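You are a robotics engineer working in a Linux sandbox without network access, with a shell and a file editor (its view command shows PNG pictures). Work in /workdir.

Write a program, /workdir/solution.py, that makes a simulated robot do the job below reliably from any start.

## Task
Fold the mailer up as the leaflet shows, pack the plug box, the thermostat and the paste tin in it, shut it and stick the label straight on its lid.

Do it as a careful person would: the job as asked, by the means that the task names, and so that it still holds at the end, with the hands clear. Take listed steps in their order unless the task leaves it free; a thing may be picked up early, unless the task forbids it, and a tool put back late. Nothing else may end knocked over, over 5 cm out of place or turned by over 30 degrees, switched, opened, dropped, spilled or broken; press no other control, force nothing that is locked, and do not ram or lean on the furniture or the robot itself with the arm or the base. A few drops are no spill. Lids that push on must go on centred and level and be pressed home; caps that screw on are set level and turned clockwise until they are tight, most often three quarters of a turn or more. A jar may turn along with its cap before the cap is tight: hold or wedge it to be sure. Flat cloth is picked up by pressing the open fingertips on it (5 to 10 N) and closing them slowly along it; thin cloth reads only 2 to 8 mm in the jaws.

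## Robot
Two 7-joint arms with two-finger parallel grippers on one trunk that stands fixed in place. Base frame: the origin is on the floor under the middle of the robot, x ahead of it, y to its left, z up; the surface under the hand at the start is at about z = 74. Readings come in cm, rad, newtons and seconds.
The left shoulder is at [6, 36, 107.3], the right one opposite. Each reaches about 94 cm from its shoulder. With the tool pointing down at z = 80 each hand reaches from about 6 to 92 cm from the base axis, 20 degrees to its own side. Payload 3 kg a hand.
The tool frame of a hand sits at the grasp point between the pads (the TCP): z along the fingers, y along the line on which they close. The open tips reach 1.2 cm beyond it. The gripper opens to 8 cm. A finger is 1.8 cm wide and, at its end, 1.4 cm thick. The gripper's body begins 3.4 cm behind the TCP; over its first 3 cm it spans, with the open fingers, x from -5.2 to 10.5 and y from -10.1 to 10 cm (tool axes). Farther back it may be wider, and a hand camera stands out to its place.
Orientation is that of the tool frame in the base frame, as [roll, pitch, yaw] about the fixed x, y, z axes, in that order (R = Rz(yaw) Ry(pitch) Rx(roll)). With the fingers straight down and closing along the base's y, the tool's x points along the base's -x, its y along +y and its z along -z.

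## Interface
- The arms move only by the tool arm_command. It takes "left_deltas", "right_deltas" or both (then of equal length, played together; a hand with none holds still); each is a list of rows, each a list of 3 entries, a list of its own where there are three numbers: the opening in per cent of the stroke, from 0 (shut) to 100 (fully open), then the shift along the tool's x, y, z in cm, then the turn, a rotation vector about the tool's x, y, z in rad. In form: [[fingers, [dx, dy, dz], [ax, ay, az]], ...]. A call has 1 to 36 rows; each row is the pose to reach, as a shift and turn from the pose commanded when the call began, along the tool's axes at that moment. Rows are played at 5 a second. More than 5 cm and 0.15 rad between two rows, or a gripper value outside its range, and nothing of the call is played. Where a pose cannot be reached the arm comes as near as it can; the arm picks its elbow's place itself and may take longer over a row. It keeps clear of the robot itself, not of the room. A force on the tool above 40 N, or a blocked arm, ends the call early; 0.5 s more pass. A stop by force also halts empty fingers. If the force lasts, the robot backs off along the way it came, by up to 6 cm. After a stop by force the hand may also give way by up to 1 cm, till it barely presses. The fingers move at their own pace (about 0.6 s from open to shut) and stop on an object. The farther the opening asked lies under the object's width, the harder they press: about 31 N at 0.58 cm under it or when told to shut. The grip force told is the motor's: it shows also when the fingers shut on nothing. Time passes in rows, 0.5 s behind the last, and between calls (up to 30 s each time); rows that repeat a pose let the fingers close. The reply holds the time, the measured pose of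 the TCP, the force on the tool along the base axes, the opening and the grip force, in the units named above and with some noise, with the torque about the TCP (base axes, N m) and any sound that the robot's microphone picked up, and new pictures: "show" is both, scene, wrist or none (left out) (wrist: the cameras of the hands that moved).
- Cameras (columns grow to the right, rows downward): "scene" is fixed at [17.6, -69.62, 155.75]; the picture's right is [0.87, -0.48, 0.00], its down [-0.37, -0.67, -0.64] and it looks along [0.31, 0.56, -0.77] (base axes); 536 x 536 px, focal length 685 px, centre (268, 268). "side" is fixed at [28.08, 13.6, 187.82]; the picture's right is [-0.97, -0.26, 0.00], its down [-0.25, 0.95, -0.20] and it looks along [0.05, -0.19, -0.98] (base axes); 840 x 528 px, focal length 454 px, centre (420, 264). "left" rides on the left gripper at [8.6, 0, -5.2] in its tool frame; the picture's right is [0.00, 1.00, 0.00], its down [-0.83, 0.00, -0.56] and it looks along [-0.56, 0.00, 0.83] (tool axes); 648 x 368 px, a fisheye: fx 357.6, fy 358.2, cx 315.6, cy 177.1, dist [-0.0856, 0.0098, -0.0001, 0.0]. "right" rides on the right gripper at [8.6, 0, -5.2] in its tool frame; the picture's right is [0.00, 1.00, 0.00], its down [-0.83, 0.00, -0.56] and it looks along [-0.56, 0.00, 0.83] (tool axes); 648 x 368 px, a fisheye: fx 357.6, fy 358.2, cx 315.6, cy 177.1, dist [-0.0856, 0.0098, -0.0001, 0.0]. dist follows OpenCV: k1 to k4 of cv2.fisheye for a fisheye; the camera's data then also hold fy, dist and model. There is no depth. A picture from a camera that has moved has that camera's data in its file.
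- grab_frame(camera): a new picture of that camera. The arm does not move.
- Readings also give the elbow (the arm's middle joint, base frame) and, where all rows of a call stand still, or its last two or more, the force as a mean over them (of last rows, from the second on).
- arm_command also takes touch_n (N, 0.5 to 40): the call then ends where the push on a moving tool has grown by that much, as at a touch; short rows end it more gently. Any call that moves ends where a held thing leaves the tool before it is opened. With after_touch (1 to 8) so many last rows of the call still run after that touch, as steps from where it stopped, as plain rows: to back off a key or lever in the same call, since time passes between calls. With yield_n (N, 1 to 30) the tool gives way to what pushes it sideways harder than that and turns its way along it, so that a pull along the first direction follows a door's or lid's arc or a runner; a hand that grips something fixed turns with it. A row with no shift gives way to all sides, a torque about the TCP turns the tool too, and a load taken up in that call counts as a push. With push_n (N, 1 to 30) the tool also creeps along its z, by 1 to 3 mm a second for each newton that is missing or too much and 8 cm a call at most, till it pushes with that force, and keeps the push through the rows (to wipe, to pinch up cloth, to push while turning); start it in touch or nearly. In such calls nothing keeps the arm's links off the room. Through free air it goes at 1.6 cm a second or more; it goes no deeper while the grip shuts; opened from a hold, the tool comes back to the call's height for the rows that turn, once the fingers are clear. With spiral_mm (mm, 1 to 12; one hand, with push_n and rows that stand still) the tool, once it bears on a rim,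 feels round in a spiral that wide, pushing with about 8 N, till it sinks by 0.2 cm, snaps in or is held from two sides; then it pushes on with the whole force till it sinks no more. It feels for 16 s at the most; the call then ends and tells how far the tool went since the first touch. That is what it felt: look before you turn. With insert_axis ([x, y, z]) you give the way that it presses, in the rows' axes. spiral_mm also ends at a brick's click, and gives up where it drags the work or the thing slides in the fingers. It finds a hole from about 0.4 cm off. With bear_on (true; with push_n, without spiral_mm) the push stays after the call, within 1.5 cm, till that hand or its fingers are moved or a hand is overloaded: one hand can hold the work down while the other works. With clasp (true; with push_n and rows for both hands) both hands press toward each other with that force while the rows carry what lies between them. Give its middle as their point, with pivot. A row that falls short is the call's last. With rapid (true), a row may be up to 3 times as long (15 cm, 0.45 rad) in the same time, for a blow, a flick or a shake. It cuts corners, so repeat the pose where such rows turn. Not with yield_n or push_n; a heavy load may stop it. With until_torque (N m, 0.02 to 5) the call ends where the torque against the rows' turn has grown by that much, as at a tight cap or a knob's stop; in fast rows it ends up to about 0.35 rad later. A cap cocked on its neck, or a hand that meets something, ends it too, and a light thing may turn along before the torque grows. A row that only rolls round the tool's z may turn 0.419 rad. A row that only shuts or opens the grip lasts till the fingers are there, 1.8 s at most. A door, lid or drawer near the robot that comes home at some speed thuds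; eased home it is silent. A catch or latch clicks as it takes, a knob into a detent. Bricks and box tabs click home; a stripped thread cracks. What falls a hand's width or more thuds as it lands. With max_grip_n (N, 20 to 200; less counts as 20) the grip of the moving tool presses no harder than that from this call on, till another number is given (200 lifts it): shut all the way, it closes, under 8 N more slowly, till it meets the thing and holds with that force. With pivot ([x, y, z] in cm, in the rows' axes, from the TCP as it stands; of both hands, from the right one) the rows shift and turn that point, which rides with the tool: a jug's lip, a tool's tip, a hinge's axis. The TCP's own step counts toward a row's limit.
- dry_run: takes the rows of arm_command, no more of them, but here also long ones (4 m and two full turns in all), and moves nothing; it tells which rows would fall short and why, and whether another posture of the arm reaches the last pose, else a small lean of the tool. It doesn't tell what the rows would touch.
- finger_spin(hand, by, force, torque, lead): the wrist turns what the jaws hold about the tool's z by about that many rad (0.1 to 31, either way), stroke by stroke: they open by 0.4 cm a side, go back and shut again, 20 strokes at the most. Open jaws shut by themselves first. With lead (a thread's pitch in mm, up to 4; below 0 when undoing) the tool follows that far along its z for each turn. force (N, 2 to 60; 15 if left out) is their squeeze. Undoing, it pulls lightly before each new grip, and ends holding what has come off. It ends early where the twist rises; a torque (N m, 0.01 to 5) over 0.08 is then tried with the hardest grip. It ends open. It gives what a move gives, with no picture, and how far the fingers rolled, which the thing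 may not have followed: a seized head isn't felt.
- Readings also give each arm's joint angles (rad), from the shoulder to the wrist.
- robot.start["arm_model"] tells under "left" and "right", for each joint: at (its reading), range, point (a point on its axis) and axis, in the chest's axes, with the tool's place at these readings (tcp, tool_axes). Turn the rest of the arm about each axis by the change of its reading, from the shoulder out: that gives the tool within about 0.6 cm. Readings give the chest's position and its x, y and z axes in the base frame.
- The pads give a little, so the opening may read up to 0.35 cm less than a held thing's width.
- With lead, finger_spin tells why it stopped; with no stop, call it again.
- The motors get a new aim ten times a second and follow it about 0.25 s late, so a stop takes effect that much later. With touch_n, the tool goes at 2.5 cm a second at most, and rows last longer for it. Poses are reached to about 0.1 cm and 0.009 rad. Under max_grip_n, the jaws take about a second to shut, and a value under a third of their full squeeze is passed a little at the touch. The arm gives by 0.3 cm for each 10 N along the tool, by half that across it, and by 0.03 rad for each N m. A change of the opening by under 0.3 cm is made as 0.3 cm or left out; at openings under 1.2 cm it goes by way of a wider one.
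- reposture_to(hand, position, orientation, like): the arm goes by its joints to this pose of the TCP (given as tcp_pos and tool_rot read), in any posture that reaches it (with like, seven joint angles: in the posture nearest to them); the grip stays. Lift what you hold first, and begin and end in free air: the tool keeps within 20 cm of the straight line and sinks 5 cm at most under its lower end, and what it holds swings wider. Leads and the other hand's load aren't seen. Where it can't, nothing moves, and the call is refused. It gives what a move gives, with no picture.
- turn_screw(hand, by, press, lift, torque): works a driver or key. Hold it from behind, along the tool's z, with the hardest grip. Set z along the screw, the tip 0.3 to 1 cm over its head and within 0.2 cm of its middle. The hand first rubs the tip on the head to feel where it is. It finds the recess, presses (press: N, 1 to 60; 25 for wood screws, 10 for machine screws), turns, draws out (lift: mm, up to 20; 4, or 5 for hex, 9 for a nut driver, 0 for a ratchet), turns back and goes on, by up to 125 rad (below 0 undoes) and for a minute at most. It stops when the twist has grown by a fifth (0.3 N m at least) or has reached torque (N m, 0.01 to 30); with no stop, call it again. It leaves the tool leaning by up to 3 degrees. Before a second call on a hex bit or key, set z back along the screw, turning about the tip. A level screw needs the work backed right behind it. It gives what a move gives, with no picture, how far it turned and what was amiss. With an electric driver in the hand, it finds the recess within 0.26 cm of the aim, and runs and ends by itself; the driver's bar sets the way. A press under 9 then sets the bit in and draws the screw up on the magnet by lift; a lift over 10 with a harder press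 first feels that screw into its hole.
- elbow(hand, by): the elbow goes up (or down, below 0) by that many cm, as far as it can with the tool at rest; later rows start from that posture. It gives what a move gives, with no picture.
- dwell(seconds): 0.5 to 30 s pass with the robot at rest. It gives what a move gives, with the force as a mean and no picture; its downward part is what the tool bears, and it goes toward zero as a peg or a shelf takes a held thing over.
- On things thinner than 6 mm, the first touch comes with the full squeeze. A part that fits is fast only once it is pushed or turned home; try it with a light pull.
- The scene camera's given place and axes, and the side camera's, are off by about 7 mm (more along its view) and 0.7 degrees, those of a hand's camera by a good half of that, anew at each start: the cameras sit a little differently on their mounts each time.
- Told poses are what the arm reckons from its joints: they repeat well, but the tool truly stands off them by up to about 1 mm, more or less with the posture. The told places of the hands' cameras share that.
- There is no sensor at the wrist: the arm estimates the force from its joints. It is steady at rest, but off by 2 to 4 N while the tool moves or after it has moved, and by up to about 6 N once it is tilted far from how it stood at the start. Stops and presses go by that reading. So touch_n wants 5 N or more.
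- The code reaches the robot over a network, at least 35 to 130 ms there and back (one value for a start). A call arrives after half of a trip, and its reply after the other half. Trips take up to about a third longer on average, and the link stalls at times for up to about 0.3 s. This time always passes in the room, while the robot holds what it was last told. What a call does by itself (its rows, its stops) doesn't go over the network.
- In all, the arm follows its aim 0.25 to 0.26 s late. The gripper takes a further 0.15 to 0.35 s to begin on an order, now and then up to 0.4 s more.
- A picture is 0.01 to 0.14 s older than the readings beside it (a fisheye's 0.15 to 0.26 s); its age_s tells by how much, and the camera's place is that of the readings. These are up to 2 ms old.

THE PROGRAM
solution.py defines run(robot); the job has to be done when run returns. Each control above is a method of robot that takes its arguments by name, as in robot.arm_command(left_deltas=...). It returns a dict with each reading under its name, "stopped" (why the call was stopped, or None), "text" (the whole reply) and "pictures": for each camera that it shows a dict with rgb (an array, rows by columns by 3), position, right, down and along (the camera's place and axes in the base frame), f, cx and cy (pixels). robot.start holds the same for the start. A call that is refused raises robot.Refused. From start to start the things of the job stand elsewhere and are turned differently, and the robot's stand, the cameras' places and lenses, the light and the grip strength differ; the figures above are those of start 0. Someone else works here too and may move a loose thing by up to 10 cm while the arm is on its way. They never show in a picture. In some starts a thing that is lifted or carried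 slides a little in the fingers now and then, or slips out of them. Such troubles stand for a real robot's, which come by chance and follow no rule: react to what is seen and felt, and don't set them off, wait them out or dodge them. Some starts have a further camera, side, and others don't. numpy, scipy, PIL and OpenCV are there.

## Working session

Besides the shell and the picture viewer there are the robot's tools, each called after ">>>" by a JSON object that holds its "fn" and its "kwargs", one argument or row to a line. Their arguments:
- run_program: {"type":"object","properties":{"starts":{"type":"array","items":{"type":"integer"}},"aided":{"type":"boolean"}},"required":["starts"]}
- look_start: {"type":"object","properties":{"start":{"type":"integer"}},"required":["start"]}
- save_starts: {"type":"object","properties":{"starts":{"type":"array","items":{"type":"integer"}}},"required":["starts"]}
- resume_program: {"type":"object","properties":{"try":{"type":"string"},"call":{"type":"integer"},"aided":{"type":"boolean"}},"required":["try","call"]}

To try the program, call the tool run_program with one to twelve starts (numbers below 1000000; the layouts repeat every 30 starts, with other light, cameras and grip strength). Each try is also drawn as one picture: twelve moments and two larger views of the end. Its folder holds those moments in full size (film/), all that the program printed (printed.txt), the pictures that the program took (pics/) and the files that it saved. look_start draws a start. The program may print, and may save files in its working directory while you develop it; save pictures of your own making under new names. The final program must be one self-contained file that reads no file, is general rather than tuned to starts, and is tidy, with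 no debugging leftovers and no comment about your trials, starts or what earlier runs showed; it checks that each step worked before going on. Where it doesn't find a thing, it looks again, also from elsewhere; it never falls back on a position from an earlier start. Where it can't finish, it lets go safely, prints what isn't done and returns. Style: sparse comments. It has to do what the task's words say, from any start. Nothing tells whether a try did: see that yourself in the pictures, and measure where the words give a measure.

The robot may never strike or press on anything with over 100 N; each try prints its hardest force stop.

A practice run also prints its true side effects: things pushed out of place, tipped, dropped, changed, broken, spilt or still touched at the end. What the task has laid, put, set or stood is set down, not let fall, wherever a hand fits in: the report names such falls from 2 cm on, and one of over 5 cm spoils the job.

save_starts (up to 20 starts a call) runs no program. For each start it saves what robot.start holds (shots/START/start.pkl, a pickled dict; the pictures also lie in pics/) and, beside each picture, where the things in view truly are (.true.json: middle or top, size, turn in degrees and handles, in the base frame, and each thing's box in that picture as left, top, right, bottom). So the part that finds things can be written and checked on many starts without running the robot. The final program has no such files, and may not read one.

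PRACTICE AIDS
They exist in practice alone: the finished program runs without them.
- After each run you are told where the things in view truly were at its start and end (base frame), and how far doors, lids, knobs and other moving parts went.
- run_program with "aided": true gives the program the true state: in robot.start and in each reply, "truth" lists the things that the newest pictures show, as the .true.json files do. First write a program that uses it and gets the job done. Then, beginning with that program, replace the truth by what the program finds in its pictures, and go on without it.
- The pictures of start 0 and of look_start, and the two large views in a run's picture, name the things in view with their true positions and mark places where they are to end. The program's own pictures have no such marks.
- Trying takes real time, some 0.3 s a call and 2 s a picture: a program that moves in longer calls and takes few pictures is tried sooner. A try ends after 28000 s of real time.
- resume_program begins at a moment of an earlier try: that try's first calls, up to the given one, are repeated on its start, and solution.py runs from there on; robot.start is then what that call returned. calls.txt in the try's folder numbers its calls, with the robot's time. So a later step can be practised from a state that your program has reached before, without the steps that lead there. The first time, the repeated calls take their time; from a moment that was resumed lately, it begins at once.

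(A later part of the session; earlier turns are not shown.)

```bash
cd /workdir; cat dev/aid.py dev/mock.py dev/q1.py dev/sheet.py
```

```text
# ---------------------------------------------------------------- dev aids
np.set_printoptions(suppress=True, precision=2, linewidth=200)
NAMES = {'front': 'front wall', 'back': 'back wall', 'lid': 'lid', 'tuck': 'tuck flap'}
for _s in HANDS:
    NAMES.update({f'{_s} {a}': f'{_s} {b}' for a, b in (('front ear', 'front ear'), ('back ear', 'back ear'), ('wing', 'lid wing'), ('outer', 'outer wall'), ('top', 'wall top'), ('inner', 'inner wall'))})
SOUNDS = []; LAST = {}; QUIET = []
_play = Rig.play
def _heard(self, *a, **k):
    try: return _play(self, *a, **k)
    finally: SOUNDS.extend(' <%s>' % x[:70] for x in self.reply['text'].splitlines() if re.search('sound|click|hear|thud', x))
Rig.play = _heard
KNOWN = {}; MOCK = False; SIDECAM = []
def truth(rig, cams=('side',), need=()):
    T = {}
    for c in list(cams) + ['scene', 'left', 'right']:
        if c not in cams and 'mailer' in T and all('mailer ' + NAMES.get(n, '') in T or n in T for n in need): break
        if c == 'side' and c not in rig.robot.start['pictures'] and not SIDECAM: continue
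        for t in rig.robot.grab_frame(camera=c)['truth']: T.setdefault(t['name'], t)
    return T
def true_box(T):
    m = T['mailer']; yaw = m['yaw']; v = 0
    for n in ('front', 'back', 'left outer', 'right outer'):
        t = T.get('mailer ' + NAMES[n])
        if t: v += complex(*t['axis'][:2]) / complex(*PANELS[n][2][:2])
    if v: yaw = np.degrees(np.angle(v))
    return on_table(*m['centre'][:2], yaw)
def true_folds(T):
    return {n: T['mailer ' + k]['now'] for n, k in NAMES.items() if 'mailer ' + k in T}
def report(rig, tag, need=(), cams=('side',), terse=False):
    T = truth(rig, cams, need); B = true_box(T); f = true_folds(T); KNOWN.update(f)
    ab = lambda n: ''.join(w[0] for w in n.split()).upper() if ' ' in n else n
    s = '%s: box %s %.1f z%.2f t%s |' % (tag, B[:2, 3], yaw_of(B), T['mailer']['centre'][2] - 74.15, T['mailer']['tilt'])
    s += ' '.join('%s=%.0f' % (ab(n), a) for n, a in f.items() if abs(a - LAST.get(n, 0)) > 4 or n in need); LAST.update({n: a for n, a in f.items() if abs(a - LAST.get(n, 0)) > 4})
    s += ''.join(' z%s=%.1f' % (ab(n), T['mailer ' + NAMES[n]]['centre'][2] - 74.15) for n in need if 'mailer ' + NAMES[n] in T and tag == 'tilted')
    for h in HANDS:
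        p = apply(inv(B), rig.pose(h)[:3, 3])
        if np.linalg.norm(p) < 33 and h not in QUIET and not terse: s += ' | %s %s F%s w%.2f' % (h[0], p, np.round(rig.force(h) @ B[:3, :3]).astype(int), rig.width(h))
    print(s + ''.join(SOUNDS), end='' if terse else '\n'); SOUNDS.clear(); return B
def eye(at, target, down):
    a = unit(np.array(target, float) - at); return tool(np.array(at, float), a, np.cross(down, a)) @ inv(CAMERA)
class Aided(Job):
    def __init__(self, robot):
        global JOB
        JOB = self; Job.__init__(self, robot); self.rig.strained = {h for h in HANDS if np.linalg.norm(self.rig.force(h)) > 9}
        if not MOCK: __import__('pickle').dump({k: v for k, v in robot.start.items() if k != 'pictures'}, open('resume.pkl', 'wb'))
    def note(self, tag, need=('front',)): return report(self.rig, tag, need)
    def sync(self, tag='sync', need=()):
        self.box = report(self.rig, tag, need); self.folds.update(KNOWN)
        h = getattr(self, 'holder', None)
        if h and not MOCK: self.grasp = inv(self.box @ front_at(self.folds['front'])) @ self.rig.pose(h)
        return self.box
def insist(f):
    for k in range(5):
        try: return f()
        except Stopped as e: print('insist', str(e)[:60])
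VERBOSE = []
def _note(self, tag, need=('front',)):
    if VERBOSE or tag in ('88', 'curled', 'pinned', 'pinched', 'leg', 'last', '59'): return report(self.rig, tag, need)
Aided.note = _note
def _tell(self, tag, F):
    if MOCK: return
    for c in ('right', 'side', 'left', 'scene'):
        try: t = {t['name']: t for t in self.rig.robot.grab_frame(camera=c)['truth']}.get('label')
        except self.rig.robot.Refused: continue
        if t: return print(tag, apply(inv(F), t['centre']), 'yaw %.1f' % wrap(t['yaw'] - yaw_of(F)), 'tilt', t['tilt'], np.array(t['foot_top_z']) - F[2, 3], self.rig.width('right'))
Aided.tell = _tell
LOG = []
def save(self, **more):
    if MOCK: return
    import pickle
    LOG.append(dict(box=self.box, folds=dict(self.folds), holder=self.holder, grasp=self.grasp, near=self.near, left=self.left, label=self.label, items=dict(self.items), clock=self.rig.reply['clock'],
                    cams={h: (c.mount, c.table) for h, c in self.cameras.items()}, aim=dict(self.rig.aim), opening=dict(self.rig.opening), strained=set(self.rig.strained), **more))
    pickle.dump(LOG, open('log.pkl', 'wb'))
def _locate(self, hand):
    before, folds = self.box, dict(self.folds); caller = __import__('sys')._getframe(1)
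    view, share = Job.locate(self, hand)
    if MOCK: return view, share
    T = truth(self.rig, (hand,)); tag = 'L%d' % len(LOG)
    if 'mailer' in T:
        B = report(self.rig, tag, (), (hand, 'scene'), terse=True); D = inv(B) @ self.box; M = inv(B) @ before
        print('   moved %.1f %.1f %.1f err %.2f %.2f %.1f share %.2f' % (*M[:2, 3], yaw_of(M), *D[:2, 3], yaw_of(D), share), *['%s:%.0f/%.0f' % (n, a, KNOWN[n]) for n, a in self.seen.items() if abs(a - KNOWN.get(n, a)) > 8])
    else: B = None; print(tag, self.box[:2, 3], yaw_of(self.box), share)
    save(self, hand=hand, lens=view.lens, blocks=view.blocks, before=before, prior=folds, true=B, known=dict(KNOWN))
    if B is not None and (np.linalg.norm(D[:2, 3]) > 0.6 or abs(yaw_of(D)) > 2.5): print('OVERRIDE'); self.sync()
    return view, share
Aided.locate = _locate
def _regain(self, hand, need=('front',)):
    B = self.sync('resume', need); self.rig.opening[hand] = 0; self.holder = hand; self.grasp = inv(B @ front_at(self.folds['front'])) @ self.rig.pose(hand)
Aided.regain = _regain
"""kinematic stand-in for the robot: python dev/mock.py START [yaw x y]"""
import sys, pickle, json, glob, copy, numpy as np
from scipy.spatial.transform import Rotation
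S = {}; exec(open('/workdir/solution.py').read(), S)
S['MOCK'] = True; SEEN = set(); NOTES = {}; FACES = {n: S['outer_face'](n, .8) + (0, 0, .15) for n in S['PANELS']}
class Robot:
    class Refused(Exception): pass
    def __init__(s, n):
        s.start = pickle.load(open(f'/workdir/shots/{n}/start.pkl', 'rb')); s.T = {}
        for f in glob.glob(f'/workdir/shots/{n}/pics/*.true.json'):
            for t in json.load(open(f))['things']: s.T.setdefault(t['name'], t)
        s.T = {k: v for k, v in s.T.items() if 'now' not in v}
        s.arms = {h: S['Arm'](s.start, h) for h in S['HANDS']}; s.r = dict(s.start); s.n = 0; s.t = 0; s.busy = None
        s.q = {h: np.array(s.start[h + '_joint angles']) for h in s.arms}; s.P = {}
        for h in s.arms:
            s.P[h] = S['shift'](s.start[h + '_tcp_pos']); s.P[h][:3, :3] = Rotation.from_euler('xyz', s.start[h + '_tool_rot']).as_matrix()
    def arm_command(s, **a):
        s.n += 1; rows = {h: a[h + '_deltas'] for h in s.arms if h + '_deltas' in a}; P0 = dict(s.P); worst = 99; notes = {}
        for i in range(len(next(iter(rows.values())))):
            s.t += .2
            for h, r in rows.items():
                g, d, w = r[i]; D = S['shift'](d); D[:3, :3] = Rotation.from_rotvec(w).as_matrix(); T = P0[h] @ D
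                E = S['inv'](s.P[h]) @ T; assert np.linalg.norm(E[:3, 3]) <= 5 and np.linalg.norm(S['rotvec'](E)) <= .15 and 0 <= g <= 100 and len(r) <= 36
                q = s.arms[h].solve(T, s.q[h])
                if q is None:
                    notes[h[0] + ':UNREACH'] = 0
                else: s.q[h] = q
                s.P[h] = T; s.r[h + "_grip_width"] = max(.3, g * .08)
                if i % 2 or i == len(r) - 1: s.check(h, T, g, notes)
            A, B = (s.arms[h].balls(s.q[h]) for h in s.arms)
            worst = min(worst, (np.linalg.norm(A[:, None, :3] - B[None, :, :3], axis=2) - A[:, None, 3] - B[None, :, 3]).min())
            hh = S['box_distance'](S['apply'](S['inv'](s.P['left']) @ s.P['right'], S['box_points'](S['hand_boxes'](100)[6:], 2)), S['hand_boxes'](100)[6:]).min()
            if hh < 0: notes['hands'] = min(hh, notes.get('hands', 9))
        if worst < 2.5: notes['arms'] = worst
        where = '/'.join([f.name for f in __import__('traceback').extract_stack() if f.filename == '<string>' and f.name not in ('play', '_heard', 'go', '<lambda>', 'push', 'insist', 'grip', 'travel')][-2:])
        for k, v in notes.items():
            if (where.split('/')[-1], k.split(':')[-1]) in (('fold_tuck', 'tuck'), ('fold_tuck', 'lid'), ('shut_lid', 'tuck'), ('relax', 'tuck')) or where.endswith('take_label') and v > -1.2: continue
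            if v < {'arms': float(__import__('os').environ.get('ARMS', -1)), 'tips': .2}.get(k.split(':')[-1], 9): d = NOTES.setdefault(where, {}); d[k] = min(v, d.get(k, 9))
        for h in s.arms:
            s.r[h + '_tcp_pos'] = s.P[h][:3, 3].tolist(); s.r[h + '_tool_rot'] = Rotation.from_matrix(s.P[h][:3, :3]).as_euler('xyz').tolist(); s.r[h + '_joint angles'] = s.q[h].tolist()
        fr = sys._getframe()
        while fr:
            if fr.f_code.co_name == 'pick' and g == 0: s.r[fr.f_locals['hand'] + '_grip_width'] = S['ITEMS'][fr.f_locals['name']][1]
            fr = fr.f_back
        s.r['left_mean force'] = s.r['right_mean force'] = 0
        s.r['stopped'] = None; s.r['text'] = 'heard: click'; return dict(s.r)
    def check(s, h, T, g, notes):
        boxes = np.vstack([S['hand_boxes'](g), [((-4.2, -4.2, -29), (4.2, 4.2, -10.4))]]); d = {}
        corners = S['apply'](T, S['box_points'](boxes, 2.5)); d['table'] = S['apply'](T, S['box_points'](boxes[6:], 99))[:, 2].min() - 74
        d['tips'] = corners[:, 2].min() - 74 + .45
        f = s.T['label']; d['feeder'] = S['gap_to_feeder'](S['shift'](f['centre']) @ S['turn'](S['EZ'], f['yaw']), corners) - .5
        if 'hook' in ''.join(x.name for x in __import__('traceback').extract_stack()) or T[0, 3] < EDGES[0] + 3: d.pop('tips')
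        for n in S['ITEMS']:
            c = np.array(s.T[n]['centre']); near = corners[corners[:, 2] < 74 + s.T[n]['size'][2]]
            if len(near) and n != s.busy: d[n] = np.linalg.norm(near[:, :2] - c[:2], axis=1).min() - (2.5 if n == 'plug box' else 2.6)
        J = S.get('JOB')
        if J:
            F = S['panel_frames'](J.folds)
            for n, P in FACES.items(): d[n] = S['box_distance'](S['apply'](S['inv'](T) @ J.box @ F[n], P), boxes[6:]).min()
            if __import__('os').environ.get('FINGERS'):
                for n, P in FACES.items(): d['f ' + n] = S['box_distance'](S['apply'](S['inv'](T) @ J.box @ F[n], P), boxes[:6]).min() + .3
        for k, v in d.items():
            if v < -.1: notes[h[0] + ':' + k] = min(v, notes.get(h[0] + ':' + k, 9))
    def dwell(s, seconds): s.t += seconds; return dict(s.r)
    def grab_frame(s, camera): return dict(s.r, truth=list(s.T.values()), pictures={camera: None})
r = Robot(int(sys.argv[1])); EDGES = json.load(open('/workdir/dev/edges.json'))[sys.argv[1]]
if __import__('os').environ.get('FROM'):
    r.start = pickle.load(open(__import__('os').environ['FROM'], 'rb')); r.r = dict(r.start)
    for h in r.arms:
        r.q[h] = np.array(r.start[h + '_joint angles']); r.P[h] = S['shift'](r.start[h + '_tcp_pos']); r.P[h][:3, :3] = Rotation.from_euler('xyz', r.start[h + '_tool_rot']).as_matrix()
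if len(sys.argv) > 2: r.T['mailer'].update(yaw=float(sys.argv[2]), centre=[float(sys.argv[3]), float(sys.argv[4]), 74.1])
if __import__('os').environ.get('PARKED'):
    for n, x in (('plug box', 46), ('paste tin', 57), ('thermostat', 66)): r.T[n].update(centre=[x, 54, 75], yaw=0)
S['KNOWN'].update(json.loads(__import__('os').environ.get('FOLDS', '{}')))
def report(rig, *a, **k):
    if getattr(r, 'synced', 0): S['KNOWN'].clear(); return S['JOB'].box
    r.synced = 1; return S['true_box'](r.T)
S['report'] = report
_t = S['Rig'].touch
TRUE = [S['true_box'](r.T)]; J = S['Job']; r.synced = 1
S.update(learn_table_colour=lambda v: 0, spot_blank=lambda v: (TRUE[0], 1), calibrate=lambda v, b: (b, 1), table_edges=lambda v: EDGES)
def _spot(name, view, low, high):
    t = r.T[name]; return 1, S['on_table'](*t['centre'][:2], {'plug box': S['wrap'](t['yaw'], 180) - 90, 'label': t['yaw']}.get(name, -90))
S.update(spot=_spot, track=lambda view, box, folds: (box, folds, 1))
def _pack(self, name, hand):
    r.busy = name
    return lambda: (r.T[name].update(centre=[0, 200, 0]), setattr(r, 'busy', None))
J.view = lambda self, hand: 1; J.locate_blank = lambda self, views: setattr(self, 'box', TRUE[0])
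def wrapped(name, before):
    f = getattr(J, name)
    def g(self, *a, **k): after = before(self, *a); out = f(self, *a, **k); after and after(); return out
    setattr(J, name, g)
def _drag(self, last): TRUE[0] = S['blank_at'](*last); r.log += ' >%.0f,%.0f,%.0f' % tuple(last)
def _park(self, name, place):
    x, y = place[:2, 3]
    r.busy = name; r.log += ' %s(%.0f,%.0f)' % (name[:2], x, y)
    return lambda: (r.T[name].update(centre=[x, y, 75], yaw=0), setattr(r, 'busy', None))
r.log = ''; wrapped('drag', _drag); wrapped('park', _park); wrapped('pack', _pack)
if __import__('os').environ.get('FROM') or len(sys.argv) > 2: r.synced = 0
try: S['run'](r)
except S['Failed'] as e: print('mock FAILED', e, [f.name for f in __import__('traceback').extract_tb(e.__traceback__)][2:])
print('mock', sys.argv[1], r.log, end=' '); print(r.n, 'c', *['| %s: %s' % (w, ' '.join('%s %.1f' % kv for kv in d.items())) for w, d in NOTES.items()])

def run(robot):
    J = Aided(robot)
    try:
        J.survey(); J.fold_up(); J.fill(); J.shut(); J.stick()
    except Failed as e:
        if MOCK: raise
        print('FAILED', str(e)[:150], [f.name for f in __import__('traceback').extract_tb(e.__traceback__)][1:]); VERBOSE.append(1); J.note('end')
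    if MOCK: robot.log = '=%.0f,%.0f t%.0f' % (*J.box[:2, 3], robot.t)
"""python dev/sheet.py RUN out.png n1 n2 ... : contact sheet of a run's pictures"""
import sys, glob, cv2, numpy as np
run = glob.glob('/workdir/runs/%s*' % sys.argv[1])[0]; ims = []
for n in sys.argv[3:]:
    f = glob.glob(run + '/pics/%s_*.png' % n.zfill(3))[0]; im = cv2.imread(f)
    if 'side' in f: im = im[60:428, 150:798]
    elif 'scene' in f: im = cv2.resize(im[120:420, 0:528], (648, 368))
    cv2.putText(im, f.split('/')[-1][:-4], (5, 18), 0, .6, (0, 255, 255), 2); ims.append(im)
if len(ims) % 2: ims.append(ims[0] * 0)
cv2.imwrite('/workdir/pics/' + sys.argv[2], np.vstack([np.hstack(ims[i:i + 2]) for i in range(0, len(ims), 2)]))
```

```bash
cd /workdir; ./all q1 1 4 6 8
```

```text
1 =50,10 t760 333 c
4 =45,7 t754 325 c
6 =52,7 t756 333 c
8 =50,7 t757 333 c
```

>>> {"fn": "run_program", "kwargs": {
  "starts": [1,4,6,8],
  "aided": true
}}

```text
start 1: the program ran to its end; ended at 351 s after 181 calls; force stops 0; side effects: order box front is still touched; picture: runs/096_start1/film.png
truly, at the start (base frame, cm): mailer middle [48.1, 6.6, 74.1], turned -126.0 degrees; plug box middle [42.7, 36.3, 74.9], turned -67.0 degrees; mailer inside top [48.4, 6.4, 74.3], turned -126.0 degrees; thermostat middle [59.2, 41.5, 76.2], turned -114.0 degrees; paste tin middle [65.4, 30.3, 75.2], turned -70.0 degrees; label middle [48.5, -37.0, 81.5], turned -78.0 degrees; mailer right outer wall middle [40.8, -3.6, 74.1], turned to 0.0 degrees (shut 90.0, open 0.0); mailer right wall top middle [38.7, -6.5, 74.1], turned to 0.0 degrees (shut 90.0, open 0.0); mailer right inner wall middle [36.6, -9.4, 74.1], turned to 0.0 degrees (shut 90.0, open 0.0); mailer right back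 ear middle [48.8, -8.3, 74.1], turned to 0.0 degrees (shut 90.0, open 0.0); mailer right front ear middle [33.7, 2.5, 74.1], turned to -0.0 degrees (shut 90.0, open 0.0); mailer back wall middle [55.8, 1.1, 74.1], turned to -0.0 degrees (shut 90.0, open 0.0); mailer front wall middle [40.5, 12.1, 74.1], turned to 0.0 degrees (shut 90.0, open 0.0); mailer right lid wing middle [57.1, -12.9, 74.1], turned to 0.0 degrees (shut 90.0, open 0.0); mailer lid middle [63.3, -4.3, 74.1], turned to -0.0 degrees (shut 90.0, open 0.0); mailer left front ear middle [47.4, 21.5, 74.1], turned to -0.0 degrees (shut 90.0, open 0.0)
truly, at the end (base frame, cm): mailer middle [50.6, 8.9, 74.2], turned -89.0 degrees; plug box middle [43.2, 54.7, 74.9], turned 0.0 degrees; mailer inside top [51.0, 8.9, 74.4], turned -89.0 degrees; thermostat middle [58.1, 54.8, 76.2], turned -115.0 degrees; paste tin middle [65.2, 54.8, 75.2], turned -70.0 degrees; label middle [48.5, -37.0, 81.5], turned -78.0 degrees; mailer left front ear middle [47.1, 18.2, 77.3], turned to 83.9 degrees (shut 90.0, open 0.0); mailer front wall middle [44.5, 8.8, 77.4], turned to 90.5 degrees (shut 90.0, open 0.0); mailer left outer wall middle [50.4, 21.3, 75.3], turned to 21.5 degrees (shut 90.0, open 0.0); mailer left wall top middle [50.4, 24.6, 76.6], turned to 1.2 degrees (shut 90.0, open 0.0); mailer left inner wall middle [50.3, 27.9, 78.1], turned to 1.3 degrees (shut 90.0, open 0.0); mailer left back ear middle [59.7, 18.5, 76.9], turned to 81.0 degrees (shut 90.0, open 0.0); mailer right front ear middle [44.6, -2.9, 77.4], turned to -1.2 degrees (shut 90.0, open 0.0); mailer back wall middle [60.0, 9.1, 74.2], turned to 0.0 degrees (shut 90.0, open 0.0); mailer right outer wall middle [50.8, -3.7, 74.3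], turned to 0.2 degrees (shut 90.0, open 0.0); mailer right wall top middle [50.8, -7.3, 74.3], turned to -0.1 degrees (shut 90.0, open 0.0)
truly, parts that move: mailer right outer wall turns from 90 (shut) to 0 (open) degrees: 0 at the start, -0.2 to 0.6 on the way, 0.2 at the end; mailer right wall top turns from 90 (shut) to 0 (open) degrees: 0 at the start, -0.1 to 0 on the way, -0.1 at the end; mailer right inner wall turns from 90 (shut) to 0 (open) degrees: 0 at the start, 0 to 0 on the way, -0 at the end; mailer right back ear turns from 90 (shut) to 0 (open) degrees: 0 at the start, 0 to 0.2 on the way, 0.1 at the end; mailer right front ear turns from 90 (shut) to 0 (open) degrees: -0 at the start, -1.5 to -0 on the way, -1.2 at the end; mailer back wall turns from 90 (shut) to 0 (open) degrees: -0 at the start, -0 to 2 on the way, 0 at the end; mailer front wall turns from 90 (shut) to 0 (open) degrees: 0 at the start, 0 to 135.1 on the way, 90.5 at the end; mailer right lid wing turns from 90 (shut) to 0 (open) degrees: 0 at the start, 0 to 0.1 on the way, 0.1 at the end
last: box [44.5 10. ] -93.4 z0.05 t0 | | l [-17.68   1.11  23.16] F[ 0 -1  0] w0.00 | r [15.05 10.56 23.15] F[ 0 -3  0] w0.00
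pinched: box [44.8  9.8] -92.9 z0.05 t1 |front=69 | l [-1.82  2.69  1.79] F[ 2 -1 20] w0.00 | r [ 6.27 -7.86  4.87] F[-4  2  1] w0.24
L0: box [50.2  9.8] -90.0 z0.15 t1 |   moved -0.2 -0.1 0.0 err 0.08 0.08 0.3 share 0.97
L1: box [50.5  8.9] -89.4 z0.05 t0 |front=83   moved -0.8 -0.2 -0.2 err 0.03 0.10 0.0 share 0.98
L2: box [50.4  8.9] -89.4 z0.05 t0 |front=91 LFE=84   moved 0.0 0.2 0.0 err 0.02 0.14 0.1 share 0.98
L3: box [50.4  8.9] -89.4 z0.05 t0 |LBE=81   moved 0.0 0.1 0.1 err 0.07 0.17 0.0 share 0.99
L4: box [50.6  9. ] -89.4 z0.05 t0 |front=82 LO=25   moved 0.2 -0.0 0.0 err -0.06 0.04 0.2 share 0.96
FAILED right hand out of reach, approached as far as the arm can: row 13 (row 13: the arm would meet the other arm; short by 0.5 cm and 0.035 rad) ['fold_up', 'fold_front_ear', 'travel', 'go', '_heard', 'play']
end: box [50.6  8.9] -88.9 z0.05 t0 |front=90 | l [-7.27 -6.02  6.08] F[-2  0  0] w0.28 | r [13.78 -7.28 19.58] F[ 0 -2  0] w0.00

start 4: the program ran to its end; ended at 506 s after 251 calls; force stops 0; side effects: order box right side is still touched; order box right inner is still touched; order box left back ear is still touched; picture: runs/096_start4/film.png
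truly, at the start (base frame, cm): mailer middle [44.1, -4.6, 74.1], turned -106.0 degrees; plug box middle [44.7, 38.0, 74.9], turned 103.0 degrees; mailer inside top [44.5, -4.8, 74.3], turned -106.0 degrees; thermostat middle [64.5, 21.7, 76.2], turned 6.0 degrees; paste tin middle [64.5, 36.7, 75.2], turned 150.0 degrees; label middle [61.1, -30.7, 81.5], turned -75.0 degrees; mailer right back ear middle [49.7, -18.5, 74.1], turned to 0.0 degrees (shut 90.0, open 0.0); mailer back wall middle [53.2, -7.3, 74.1], turned to -0.0 degrees (shut 90.0, open 0.0); mailer right lid wing middle [59.1, -20.1, 74.1], turned to 0.0 degrees (shut 90.0, open 0.0); mailer lid middle [62.0, -9.9, 74.1], turned to -0.0 degrees (shut 90.0, open 0.0); mailer right outer wall middle [40.6, -16.7, 74.1], turned to 0.0 degrees (shut 90.0, open 0.0); label feeder middle [63.6, -30.0, 77.7], turned -75.0 degrees; mailer right wall top middle [39.6, -20.2, 74.1], turned to 0.0 degrees (shut 90.0, open 0.0); mailer right inner wall middle [38.6, -23.6, 74.1], turned to 0.0 degrees (shut 90.0, open 0.0); mailer tuck flap middle [70.5, -12.4, 74.1], turned to -0.0 degrees (shut 90.0, open 0.0); mailer left back ear middle [56.3, 4.0, 74.1], turned to 0.0 degrees (shut 90.0, open 0.0)
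truly, at the end (base frame, cm): mailer middle [46.0, 6.0, 74.2], turned -92.0 degrees; plug box middle [45.1, 54.8, 74.9], turned 179.0 degrees; mailer inside top [46.4, 6.0, 74.3], turned -92.0 degrees; thermostat middle [65.0, 54.8, 76.2], turned 7.0 degrees; paste tin middle [64.5, 36.7, 75.2], turned 150.0 degrees; label middle [61.1, -30.7, 81.5], turned -75.0 degrees; mailer right inner wall middle [45.7, -1.8, 77.6], turned to 70.0 degrees (shut 90.0, open 0.0); mailer right outer wall middle [45.6, -3.4, 77.4], turned to 89.1 degrees (shut 90.0, open 0.0); mailer left front ear middle [42.7, 15.5, 77.5], turned to 82.1 degrees (shut 90.0, open 0.0); mailer right front ear middle [42.0, -2.9, 77.5], turned to 89.4 degrees (shut 90.0, open 0.0); mailer right wall top middle [45.6, -3.1, 80.6], turned to 93.0 degrees (shut 90.0, open 0.0); mailer right back ear middle [49.3, -3.2, 77.5], turned to 89.4 degrees (shut 90.0, open 0.0); mailer front wall middle [39.6, 6.2, 77.4], turned to 85.0 degrees (shut 90.0, open 0.0); mailer left outer wall middle [46.5, 18.4, 75.2], turned to 18.8 degrees (shut 90.0, open 0.0); mailer left back ear middle [50.1, 15.3, 77.5], turned to 79.8 degrees (shut 90.0, open 0.0); mailer left wall top middle [46.6, 21.8, 76.4], turned to 1.0 degrees (shut 90.0, open 0.0)
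truly, parts that move: mailer right back ear turns from 90 (shut) to 0 (open) degrees: 0 at the start, -0.1 to 139.8 on the way, 89.4 at the end; mailer back wall turns from 90 (shut) to 0 (open) degrees: -0 at the start, -0 to 90.7 on the way, 84.9 at the end; mailer right lid wing turns from 90 (shut) to 0 (open) degrees: 0 at the start, 0 to 0.3 on the way, 0.2 at the end; mailer lid turns from 90 (shut) to 0 (open) degrees: -0 at the start, -1.4 to -0 on the way, -1.4 at the end; mailer right outer wall turns from 90 (shut) to 0 (open) degrees: 0 at the start, -0.2 to 90 on the way, 89.1 at the end; mailer right wall top turns from 90 (shut) to 0 (open) degrees: 0 at the start, 0 to 94.7 on the way, 93 at the end; mailer right inner wall turns from 90 (shut) to 0 (open) degrees: 0 at the start, 0 to 70 on the way, 70 at the end; mailer tuck flap turns from 90 (shut) to 0 (open) degrees: -0 at the start, -0 to -0 on the way, -0 at the end
last: box [39.9  6.5] -91.1 z0.05 t0 | | l [-17.62   3.85  23.18] F[ 1  0 -1] w0.00 | r [16.38  7.88 23.11] F[-1 -2  0] w0.00
pinched: box [40.2  6.4] -90.0 z-0.05 t0 |front=70 | l [-1.8   2.64  1.69] F[ 0 -1 20] w0.00 | r [ 6.12 -8.02  4.94] F[0 3 0] w0.28
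L0: box [45.2  6.7] -90.0 z0.05 t0 |   moved -0.3 -0.1 0.0 err -0.10 0.03 0.3 share 0.98
L1: box [45.4  5.9] -89.4 z0.05 t0 |front=83   moved -0.9 -0.2 -0.2 err 0.01 0.07 -0.0 share 0.98
L2: box [45.4  5.8] -89.4 z0.05 t0 |front=91 LFE=84   moved -0.1 0.1 -0.0 err -0.06 0.01 0.1 share 0.99
L3: box [45.4  5.8] -89.4 z0.05 t0 |LBE=80   moved -0.1 0.0 0.1 err -0.09 0.03 -0.1 share 0.99
L4: box [45.4  5.8] -89.4 z0.05 t0 |front=82 LO=24   moved -0.1 0.0 -0.1 err -0.09 0.09 -0.1 share 0.97
L5: box [45.4  5.8] -90.0 z0.05 t0 |front=90 RFE=83   moved -0.1 0.1 0.5 err -0.12 0.08 0.3 share 0.98
L6: box [45.4  5.8] -90.0 z0.05 t0 |RBE=81   moved -0.1 0.1 0.3 err -0.13 0.07 0.4 share 0.99
L7: box [45.4  5.8] -89.4 z0.05 t0 |RO=23   moved -0.1 0.1 -0.2 err -0.16 0.10 -0.2 share 0.98
pinned: box [45.8  6.1] -91.1 z-0.05 t0 |front=85 back=91 LO=11 RBE=92 | l [-7.4  -5.67  3.16] F[-4 -4 25] w2.42 | r [8.87 2.2  4.5 ] F[ 4 -1 20] w0.28
L8: box [45.8  6.1] -91.1 z-0.05 t0 |   moved 0.1 -0.3 1.5 err -0.05 0.12 0.1 share 0.94 right back ear:81/92
88: box [45.9  6.1] -91.1 z-0.05 t0 |front=85 LO=16 RFE=89 RO=84 RT=5 RI=5 | l [-7.31 -5.7   3.15] F[-2 -2 25] w2.42 | r [ 8.54 -0.92 14.59] F[ 1 -1  0] w4.44
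curled: box [45.9  6.1] -91.1 z-0.05 t0 |front=85 back=90 RO=89 RT=95 RI=68 | l [-7.28 -5.64  3.14] F[ 1 -5 27] w2.42 | r [ 8.54 -0.92  4.07] F[-7  1  0] w2.24
FAILED stopped in row 3 (right hand): the arm was blocked (forearm on the other arm); the commanded pose is now the measured one ['fold_up', 'roll_side', 'latch_side', 'go', '_heard', 'play']
end: box [46.  6.] -92.3 z0.05 t0 |front=85 back=85 | l [-7.53 -5.67  3.27] F[ 0 -1  1] w2.38 | r [ 8.41 -0.9   3.92] F[-2 -1  0] w2.20

start 6: the program ran to its end; ended at 590 s after 304 calls; force stops 0; side effects: order box left inner is still touched; order box front is still touched; picture: runs/096_start6/film.png
truly, at the start (base frame, cm): mailer middle [52.1, -1.3, 74.1], turned -69.0 degrees; plug box middle [51.3, 26.0, 74.9], turned 0.0 degrees; mailer inside top [52.5, -1.2, 74.3], turned -69.0 degrees; thermostat middle [57.8, 35.5, 76.2], turned 90.0 degrees; paste tin middle [71.4, 20.9, 75.2], turned 77.0 degrees; label middle [61.7, -37.2, 81.5], turned -96.0 degrees; mailer right inner wall middle [59.1, -19.7, 74.1], turned to 0.0 degrees (shut 90.0, open 0.0); mailer right wall top middle [57.9, -16.4, 74.1], turned to 0.0 degrees (shut 90.0, open 0.0); label feeder middle [64.3, -37.5, 77.7], turned -96.0 degrees; mailer right outer wall middle [56.6, -13.1, 74.1], turned to 0.0 degrees (shut 90.0, open 0.0); mailer right back ear middle [64.9, -9.0, 74.1], turned to 0.0 degrees (shut 90.0, open 0.0); mailer right front ear middle [47.6, -15.6, 74.1], turned to -0.0 degrees (shut 90.0, open 0.0); mailer left inner wall middle [45.1, 17.1, 74.1], turned to 0.0 degrees (shut 90.0, open 0.0); mailer right lid wing middle [73.4, -4.6, 74.1], turned to 0.0 degrees (shut 90.0, open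 0.0); mailer left wall top middle [46.3, 13.8, 74.1], turned to 0.0 degrees (shut 90.0, open 0.0); mailer left back ear middle [56.6, 13.0, 74.1], turned to 0.0 degrees (shut 90.0, open 0.0)
truly, at the end (base frame, cm): mailer middle [52.9, 6.4, 74.2], turned -93.0 degrees; plug box middle [51.2, 49.8, 74.9], turned 0.0 degrees; mailer inside top [53.3, 6.4, 74.4], turned -93.0 degrees; thermostat middle [61.1, 49.9, 76.2], turned 90.0 degrees; paste tin middle [71.2, 49.9, 75.2], turned 77.0 degrees; label middle [61.7, -37.2, 81.5], turned -96.0 degrees; mailer left inner wall middle [53.1, 12.8, 78.5], turned to 33.9 degrees (shut 90.0, open 0.0); mailer left outer wall middle [53.3, 15.8, 77.5], turned to 89.4 degrees (shut 90.0, open 0.0); mailer left wall top middle [53.2, 15.5, 80.7], turned to 98.7 degrees (shut 90.0, open 0.0); mailer left front ear middle [49.8, 15.6, 77.3], turned to 89.5 degrees (shut 90.0, open 0.0); mailer right inner wall middle [52.4, -2.2, 77.5], turned to 91.4 degrees (shut 90.0, open 0.0); mailer right outer wall middle [52.4, -2.9, 77.5], turned to 89.6 degrees (shut 90.0, open 0.0); mailer right wall top middle [52.4, -2.6, 80.7], turned to 88.0 degrees (shut 90.0, open 0.0); mailer front wall middle [46.6, 6.7, 77.4], turned to 89.4 degrees (shut 90.0, open 0.0); mailer back wall middle [59.1, 6.2, 77.6], turned to 88.1 degrees (shut 90.0, open 0.0); mailer left lid wing middle [59.8, 16.8, 86.9], turned to 0.8 degrees (shut 90.0, open 0.0)
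truly, parts that move: mailer right inner wall turns from 90 (shut) to 0 (open) degrees: 0 at the start, 0 to 100.5 on the way, 91.4 at the end; mailer right wall top turns from 90 (shut) to 0 (open) degrees: 0 at the start, 0 to 94.7 on the way, 88 at the end; mailer right outer wall turns from 90 (shut) to 0 (open) degrees: 0 at the start, 0 to 90.4 on the way, 89.6 at the end; mailer right back ear turns from 90 (shut) to 0 (open) degrees: 0 at the start, 0 to 139.5 on the way, 89.5 at the end; mailer right front ear turns from 90 (shut) to 0 (open) degrees: -0 at the start, -0.7 to 142.6 on the way, 89.5 at the end; mailer left inner wall turns from 90 (shut) to 0 (open) degrees: 0 at the start, 0 to 33.9 on the way, 33.9 at the end; mailer right lid wing turns from 90 (shut) to 0 (open) degrees: 0 at the start, -0.9 to 0.5 on the way, -0.8 at the end; mailer left wall top turns from 90 (shut) to 0 (open) degrees: 0 at the start, 0 to 98.7 on the way, 98.7 at the end
last: box [49.5  6.6] -88.9 z0.05 t0 | | l [-17.24   8.83  23.22] F[ 1  2 -2] w0.00 | r [16.67  3.72 23.21] F[ 1 -2  0] w0.00
pinched: box [49.8  6.5] -87.7 z-0.05 t0 |front=70 | l [-1.7   2.65  1.73] F[ 0 -1 19] w0.00 | r [ 6.34 -7.97  5.03] F[1 0 1] w0.29
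L0: box [52.2  7. ] -90.0 z-0.05 t0 |   moved 0.0 -0.2 0.0 err 0.11 -0.04 0.1 share 0.97
L1: box [52.5  6.2] -90.0 z0.05 t0 |front=82   moved -0.7 -0.3 0.1 err 0.07 -0.04 0.1 share 0.98
L2: box [52.5  6.2] -89.4 z0.05 t0 |front=90 LFE=84   moved 0.1 -0.0 -0.4 err 0.01 -0.07 -0.3 share 0.99
L3: box [52.5  6.2] -90.0 z0.05 t0 |LBE=81   moved 0.0 -0.1 0.3 err 0.05 -0.03 0.1 share 0.99
L4: box [52.5  6.2] -90.0 z0.05 t0 |front=82 LO=26   moved 0.1 -0.0 0.1 err 0.13 -0.11 0.3 share 0.97
L5: box [52.5  6.2] -90.0 z0.05 t0 |front=89 RFE=83   moved 0.1 -0.1 0.3 err 0.15 -0.07 0.4 share 0.98
L6: box [52.5  6.2] -90.0 z0.05 t0 |RBE=81   moved 0.1 -0.1 0.4 err 0.12 -0.06 0.2 share 0.98
L7: box [52.4  6.1] -90.0 z0.05 t0 |RO=26   moved 0.0 0.0 0.2 err 0.13 -0.03 0.1 share 0.97
pinned: box [52.6  6.3] -92.9 z-0.05 t0 |front=84 back=89 RBE=89 RO=19 | l [-7.01 -5.67  3.16] F[-2 -5 24] w2.45 | r [8.99 2.47 4.55] F[ 3 -6 20] w0.29
L8: box [52.7  6.3] -92.9 z-0.05 t0 |   moved 0.3 -0.3 3.0 err 0.17 -0.09 0.6 share 0.97 right back ear:81/89
88: box [52.8  6.3] -92.9 z-0.05 t0 |front=85 RFE=88 RO=82 RT=6 RI=5 | l [-6.9  -5.7   3.16] F[-1 -4 26] w2.45 | r [ 8.8  -0.97 14.68] F[3 0 2] w4.43
curled: box [52.8  6.2] -92.9 z-0.05 t0 |front=85 back=88 RO=89 RT=95 RI=68 | l [-6.95 -5.62  3.14] F[ 1 -3 26] w2.45 | r [ 8.57 -1.08  4.11] F[-8  0  3] w2.34
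L9: box [52.8  6.3] -92.3 z-0.05 t0 |RT=88 RI=91 <heard: click, click>   moved 0.2 -0.2 0.1 err 0.16 0.00 -0.0 share 0.98
L10: box [52.9  6.3] -92.3 z0.05 t0 |front=90 LO=19   moved 0.2 -0.1 -0.0 err -0.01 -0.02 -0.2 share 0.97
88: box [52.9  6.4] -92.9 z0.05 t0 |front=90 LFE=89 LO=84 LT=6 LI=5 | l [-8.52 -1.07 14.6 ] F[ 1 -2 -2] w4.39 | r [ 7.   -5.49  3.2 ] F[ 3 -1 25] w2.41
FAILED left hand out of reach, approached as far as the arm can: row 10 (row 10: the arm would meet the other arm; short by 0.2 cm and 0.052 rad) ['fold_up', 'roll_side', 'go', '_heard', 'play']
end: box [52.9  6.4] -92.9 z0.05 t1 |front=89 LO=89 LT=99 LI=34 | l [-7.83 -1.01  4.52] F[ 3  0 -1] w4.36 | r [ 6.95 -5.59  3.2 ] F[ 2  1 24] w2.41

start 8: the program ran to its end; ended at 170 s after 85 calls; force stops 1, the hardest at 40 N; side effects: order box is still touched; order box front is still touched; picture: runs/096_start8/film.png
truly, at the start (base frame, cm): mailer middle [52.4, -4.0, 74.1], turned -73.0 degrees; plug box middle [42.9, 34.1, 74.9], turned -153.0 degrees; mailer inside top [52.8, -3.9, 74.3], turned -73.0 degrees; thermostat middle [39.9, 24.9, 76.2], turned -169.0 degrees; paste tin middle [61.6, 30.3, 75.2], turned -59.0 degrees; label middle [64.3, -35.7, 81.5], turned -112.0 degrees; mailer right wall top middle [57.2, -19.5, 74.1], turned to 0.0 degrees (shut 90.0, open 0.0); mailer right outer wall middle [56.1, -16.0, 74.1], turned to 0.0 degrees (shut 90.0, open 0.0); mailer right inner wall middle [58.2, -22.8, 74.1], turned to 0.0 degrees (shut 90.0, open 0.0); mailer right back ear middle [64.7, -12.5, 74.1], turned to 0.0 degrees (shut 90.0, open 0.0); mailer right front ear middle [47.0, -17.9, 74.1], turned to -0.0 degrees (shut 90.0, open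 0.0); label feeder middle [66.7, -36.7, 77.7], turned -112.0 degrees; mailer back wall middle [61.4, -1.2, 74.1], turned to -0.0 degrees (shut 90.0, open 0.0); mailer front wall middle [43.5, -6.8, 74.1], turned to 0.0 degrees (shut 90.0, open 0.0); mailer right lid wing middle [73.4, -8.6, 74.1], turned to 0.0 degrees (shut 90.0, open 0.0); mailer left inner wall middle [46.6, 14.8, 74.1], turned to 0.0 degrees (shut 90.0, open 0.0)
truly, at the end (base frame, cm): mailer middle [45.1, 6.2, 74.2], turned -88.0 degrees; plug box middle [42.8, 55.0, 74.9], turned 180.0 degrees; mailer inside top [45.5, 6.2, 74.3], turned -88.0 degrees; thermostat middle [52.8, 55.0, 76.2], turned -168.0 degrees; paste tin middle [61.9, 55.0, 75.2], turned -59.0 degrees; label middle [64.3, -35.7, 81.5], turned -112.0 degrees; mailer right front ear middle [38.3, -5.8, 77.1], turned to 0.0 degrees (shut 90.0, open 0.0); mailer front wall middle [37.9, 6.0, 77.2], turned to 70.2 degrees (shut 90.0, open 0.0); mailer back wall middle [54.5, 6.5, 74.2], turned to 0.1 degrees (shut 90.0, open 0.0); mailer left outer wall middle [44.7, 18.8, 74.2], turned to 0.1 degrees (shut 90.0, open 0.0); mailer right outer wall middle [45.5, -6.4, 74.2], turned to 0.1 degrees (shut 90.0, open 0.0); mailer left back ear middle [54.0, 18.2, 74.2], turned to 0.1 degrees (shut 90.0, open 0.0); mailer right wall top middle [45.6, -10.0, 74.2], turned to 0.2 degrees (shut 90.0, open 0.0); mailer left front ear middle [37.5, 17.7, 77.1], turned to 0.0 degrees (shut 90.0, open 0.0); mailer left wall top middle [44.6, 22.4, 74.2], turned to 0.0 degrees (shut 90.0, open 0.0); mailer right back ear middle [54.7, -5.2, 74.2], turned to 0.1 degrees (shut 90.0, open 0.0)
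truly, parts that move: mailer right wall top turns from 90 (shut) to 0 (open) degrees: 0 at the start, 0 to 0.3 on the way, 0.2 at the end; mailer right outer wall turns from 90 (shut) to 0 (open) degrees: 0 at the start, 0 to 0.1 on the way, 0.1 at the end; mailer right inner wall turns from 90 (shut) to 0 (open) degrees: 0 at the start, 0 to 0 on the way, -0 at the end; mailer right back ear turns from 90 (shut) to 0 (open) degrees: 0 at the start, 0 to 0.1 on the way, 0.1 at the end; mailer right front ear turns from 90 (shut) to 0 (open) degrees: -0 at the start, -0 to -0 on the way, 0 at the end; mailer back wall turns from 90 (shut) to 0 (open) degrees: -0 at the start, -0 to 1.3 on the way, 0.1 at the end; mailer front wall turns from 90 (shut) to 0 (open) degrees: 0 at the start, 0 to 70.2 on the way, 70.2 at the end; mailer right lid wing turns from 90 (shut) to 0 (open) degrees: 0 at the start, 0 to 0 on the way, 0 at the end
last: box [44.7  6.3] -88.9 z0.05 t0 | | l [-17.64   7.94  23.19] F[ 2  0 -1] w0.00 | r [16.43  3.67 23.14] F[-1  2  0] w0.00
FAILED stopped in row 1 (left hand): the force on the tool passed its limit at 40 N (the readings are from after the stop); the commanded pose is now the mea ['fold_up', 'take_front', 'grip', '_heard', 'play']
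end: box [45.1  6.2] -88.3 z0.05 t0 |front=70 | l [-1.91  2.55  1.78] F[2 1 0] w0.97 | r [ 6.19 -7.9   5.1 ] F[-4  1  0] w0.27
```

```bash
cd /workdir; tail -n 3 runs/096_start8/calls.txt | cut -c1-600; ls runs/096_start4 runs/096_start4/film; tail -n 2 runs/096_start4/calls.txt | cut -c1-400; ls runs/096_start4/pics | tail -n 5
```

```text
83 168.8 s arm_command
84 170.1 s arm_command
85 170.2 s grab_frame
runs/096_start4:
calls.txt
film
film.png
log.pkl
pics
printed.txt
resume.pkl
solution.py

runs/096_start4/film:
00_0s.png
01_40s.png
02_73s.png
03_120s.png
04_170s.png
05_213s.png
06_278s.png
07_336s.png
08_402s.png
09_432s.png
10_467s.png
11_506s.png
250 506.3 s arm_command
251 506.4 s grab_frame
280_right.png
286_side.json
286_side.png
288_side.json
288_side.png
```

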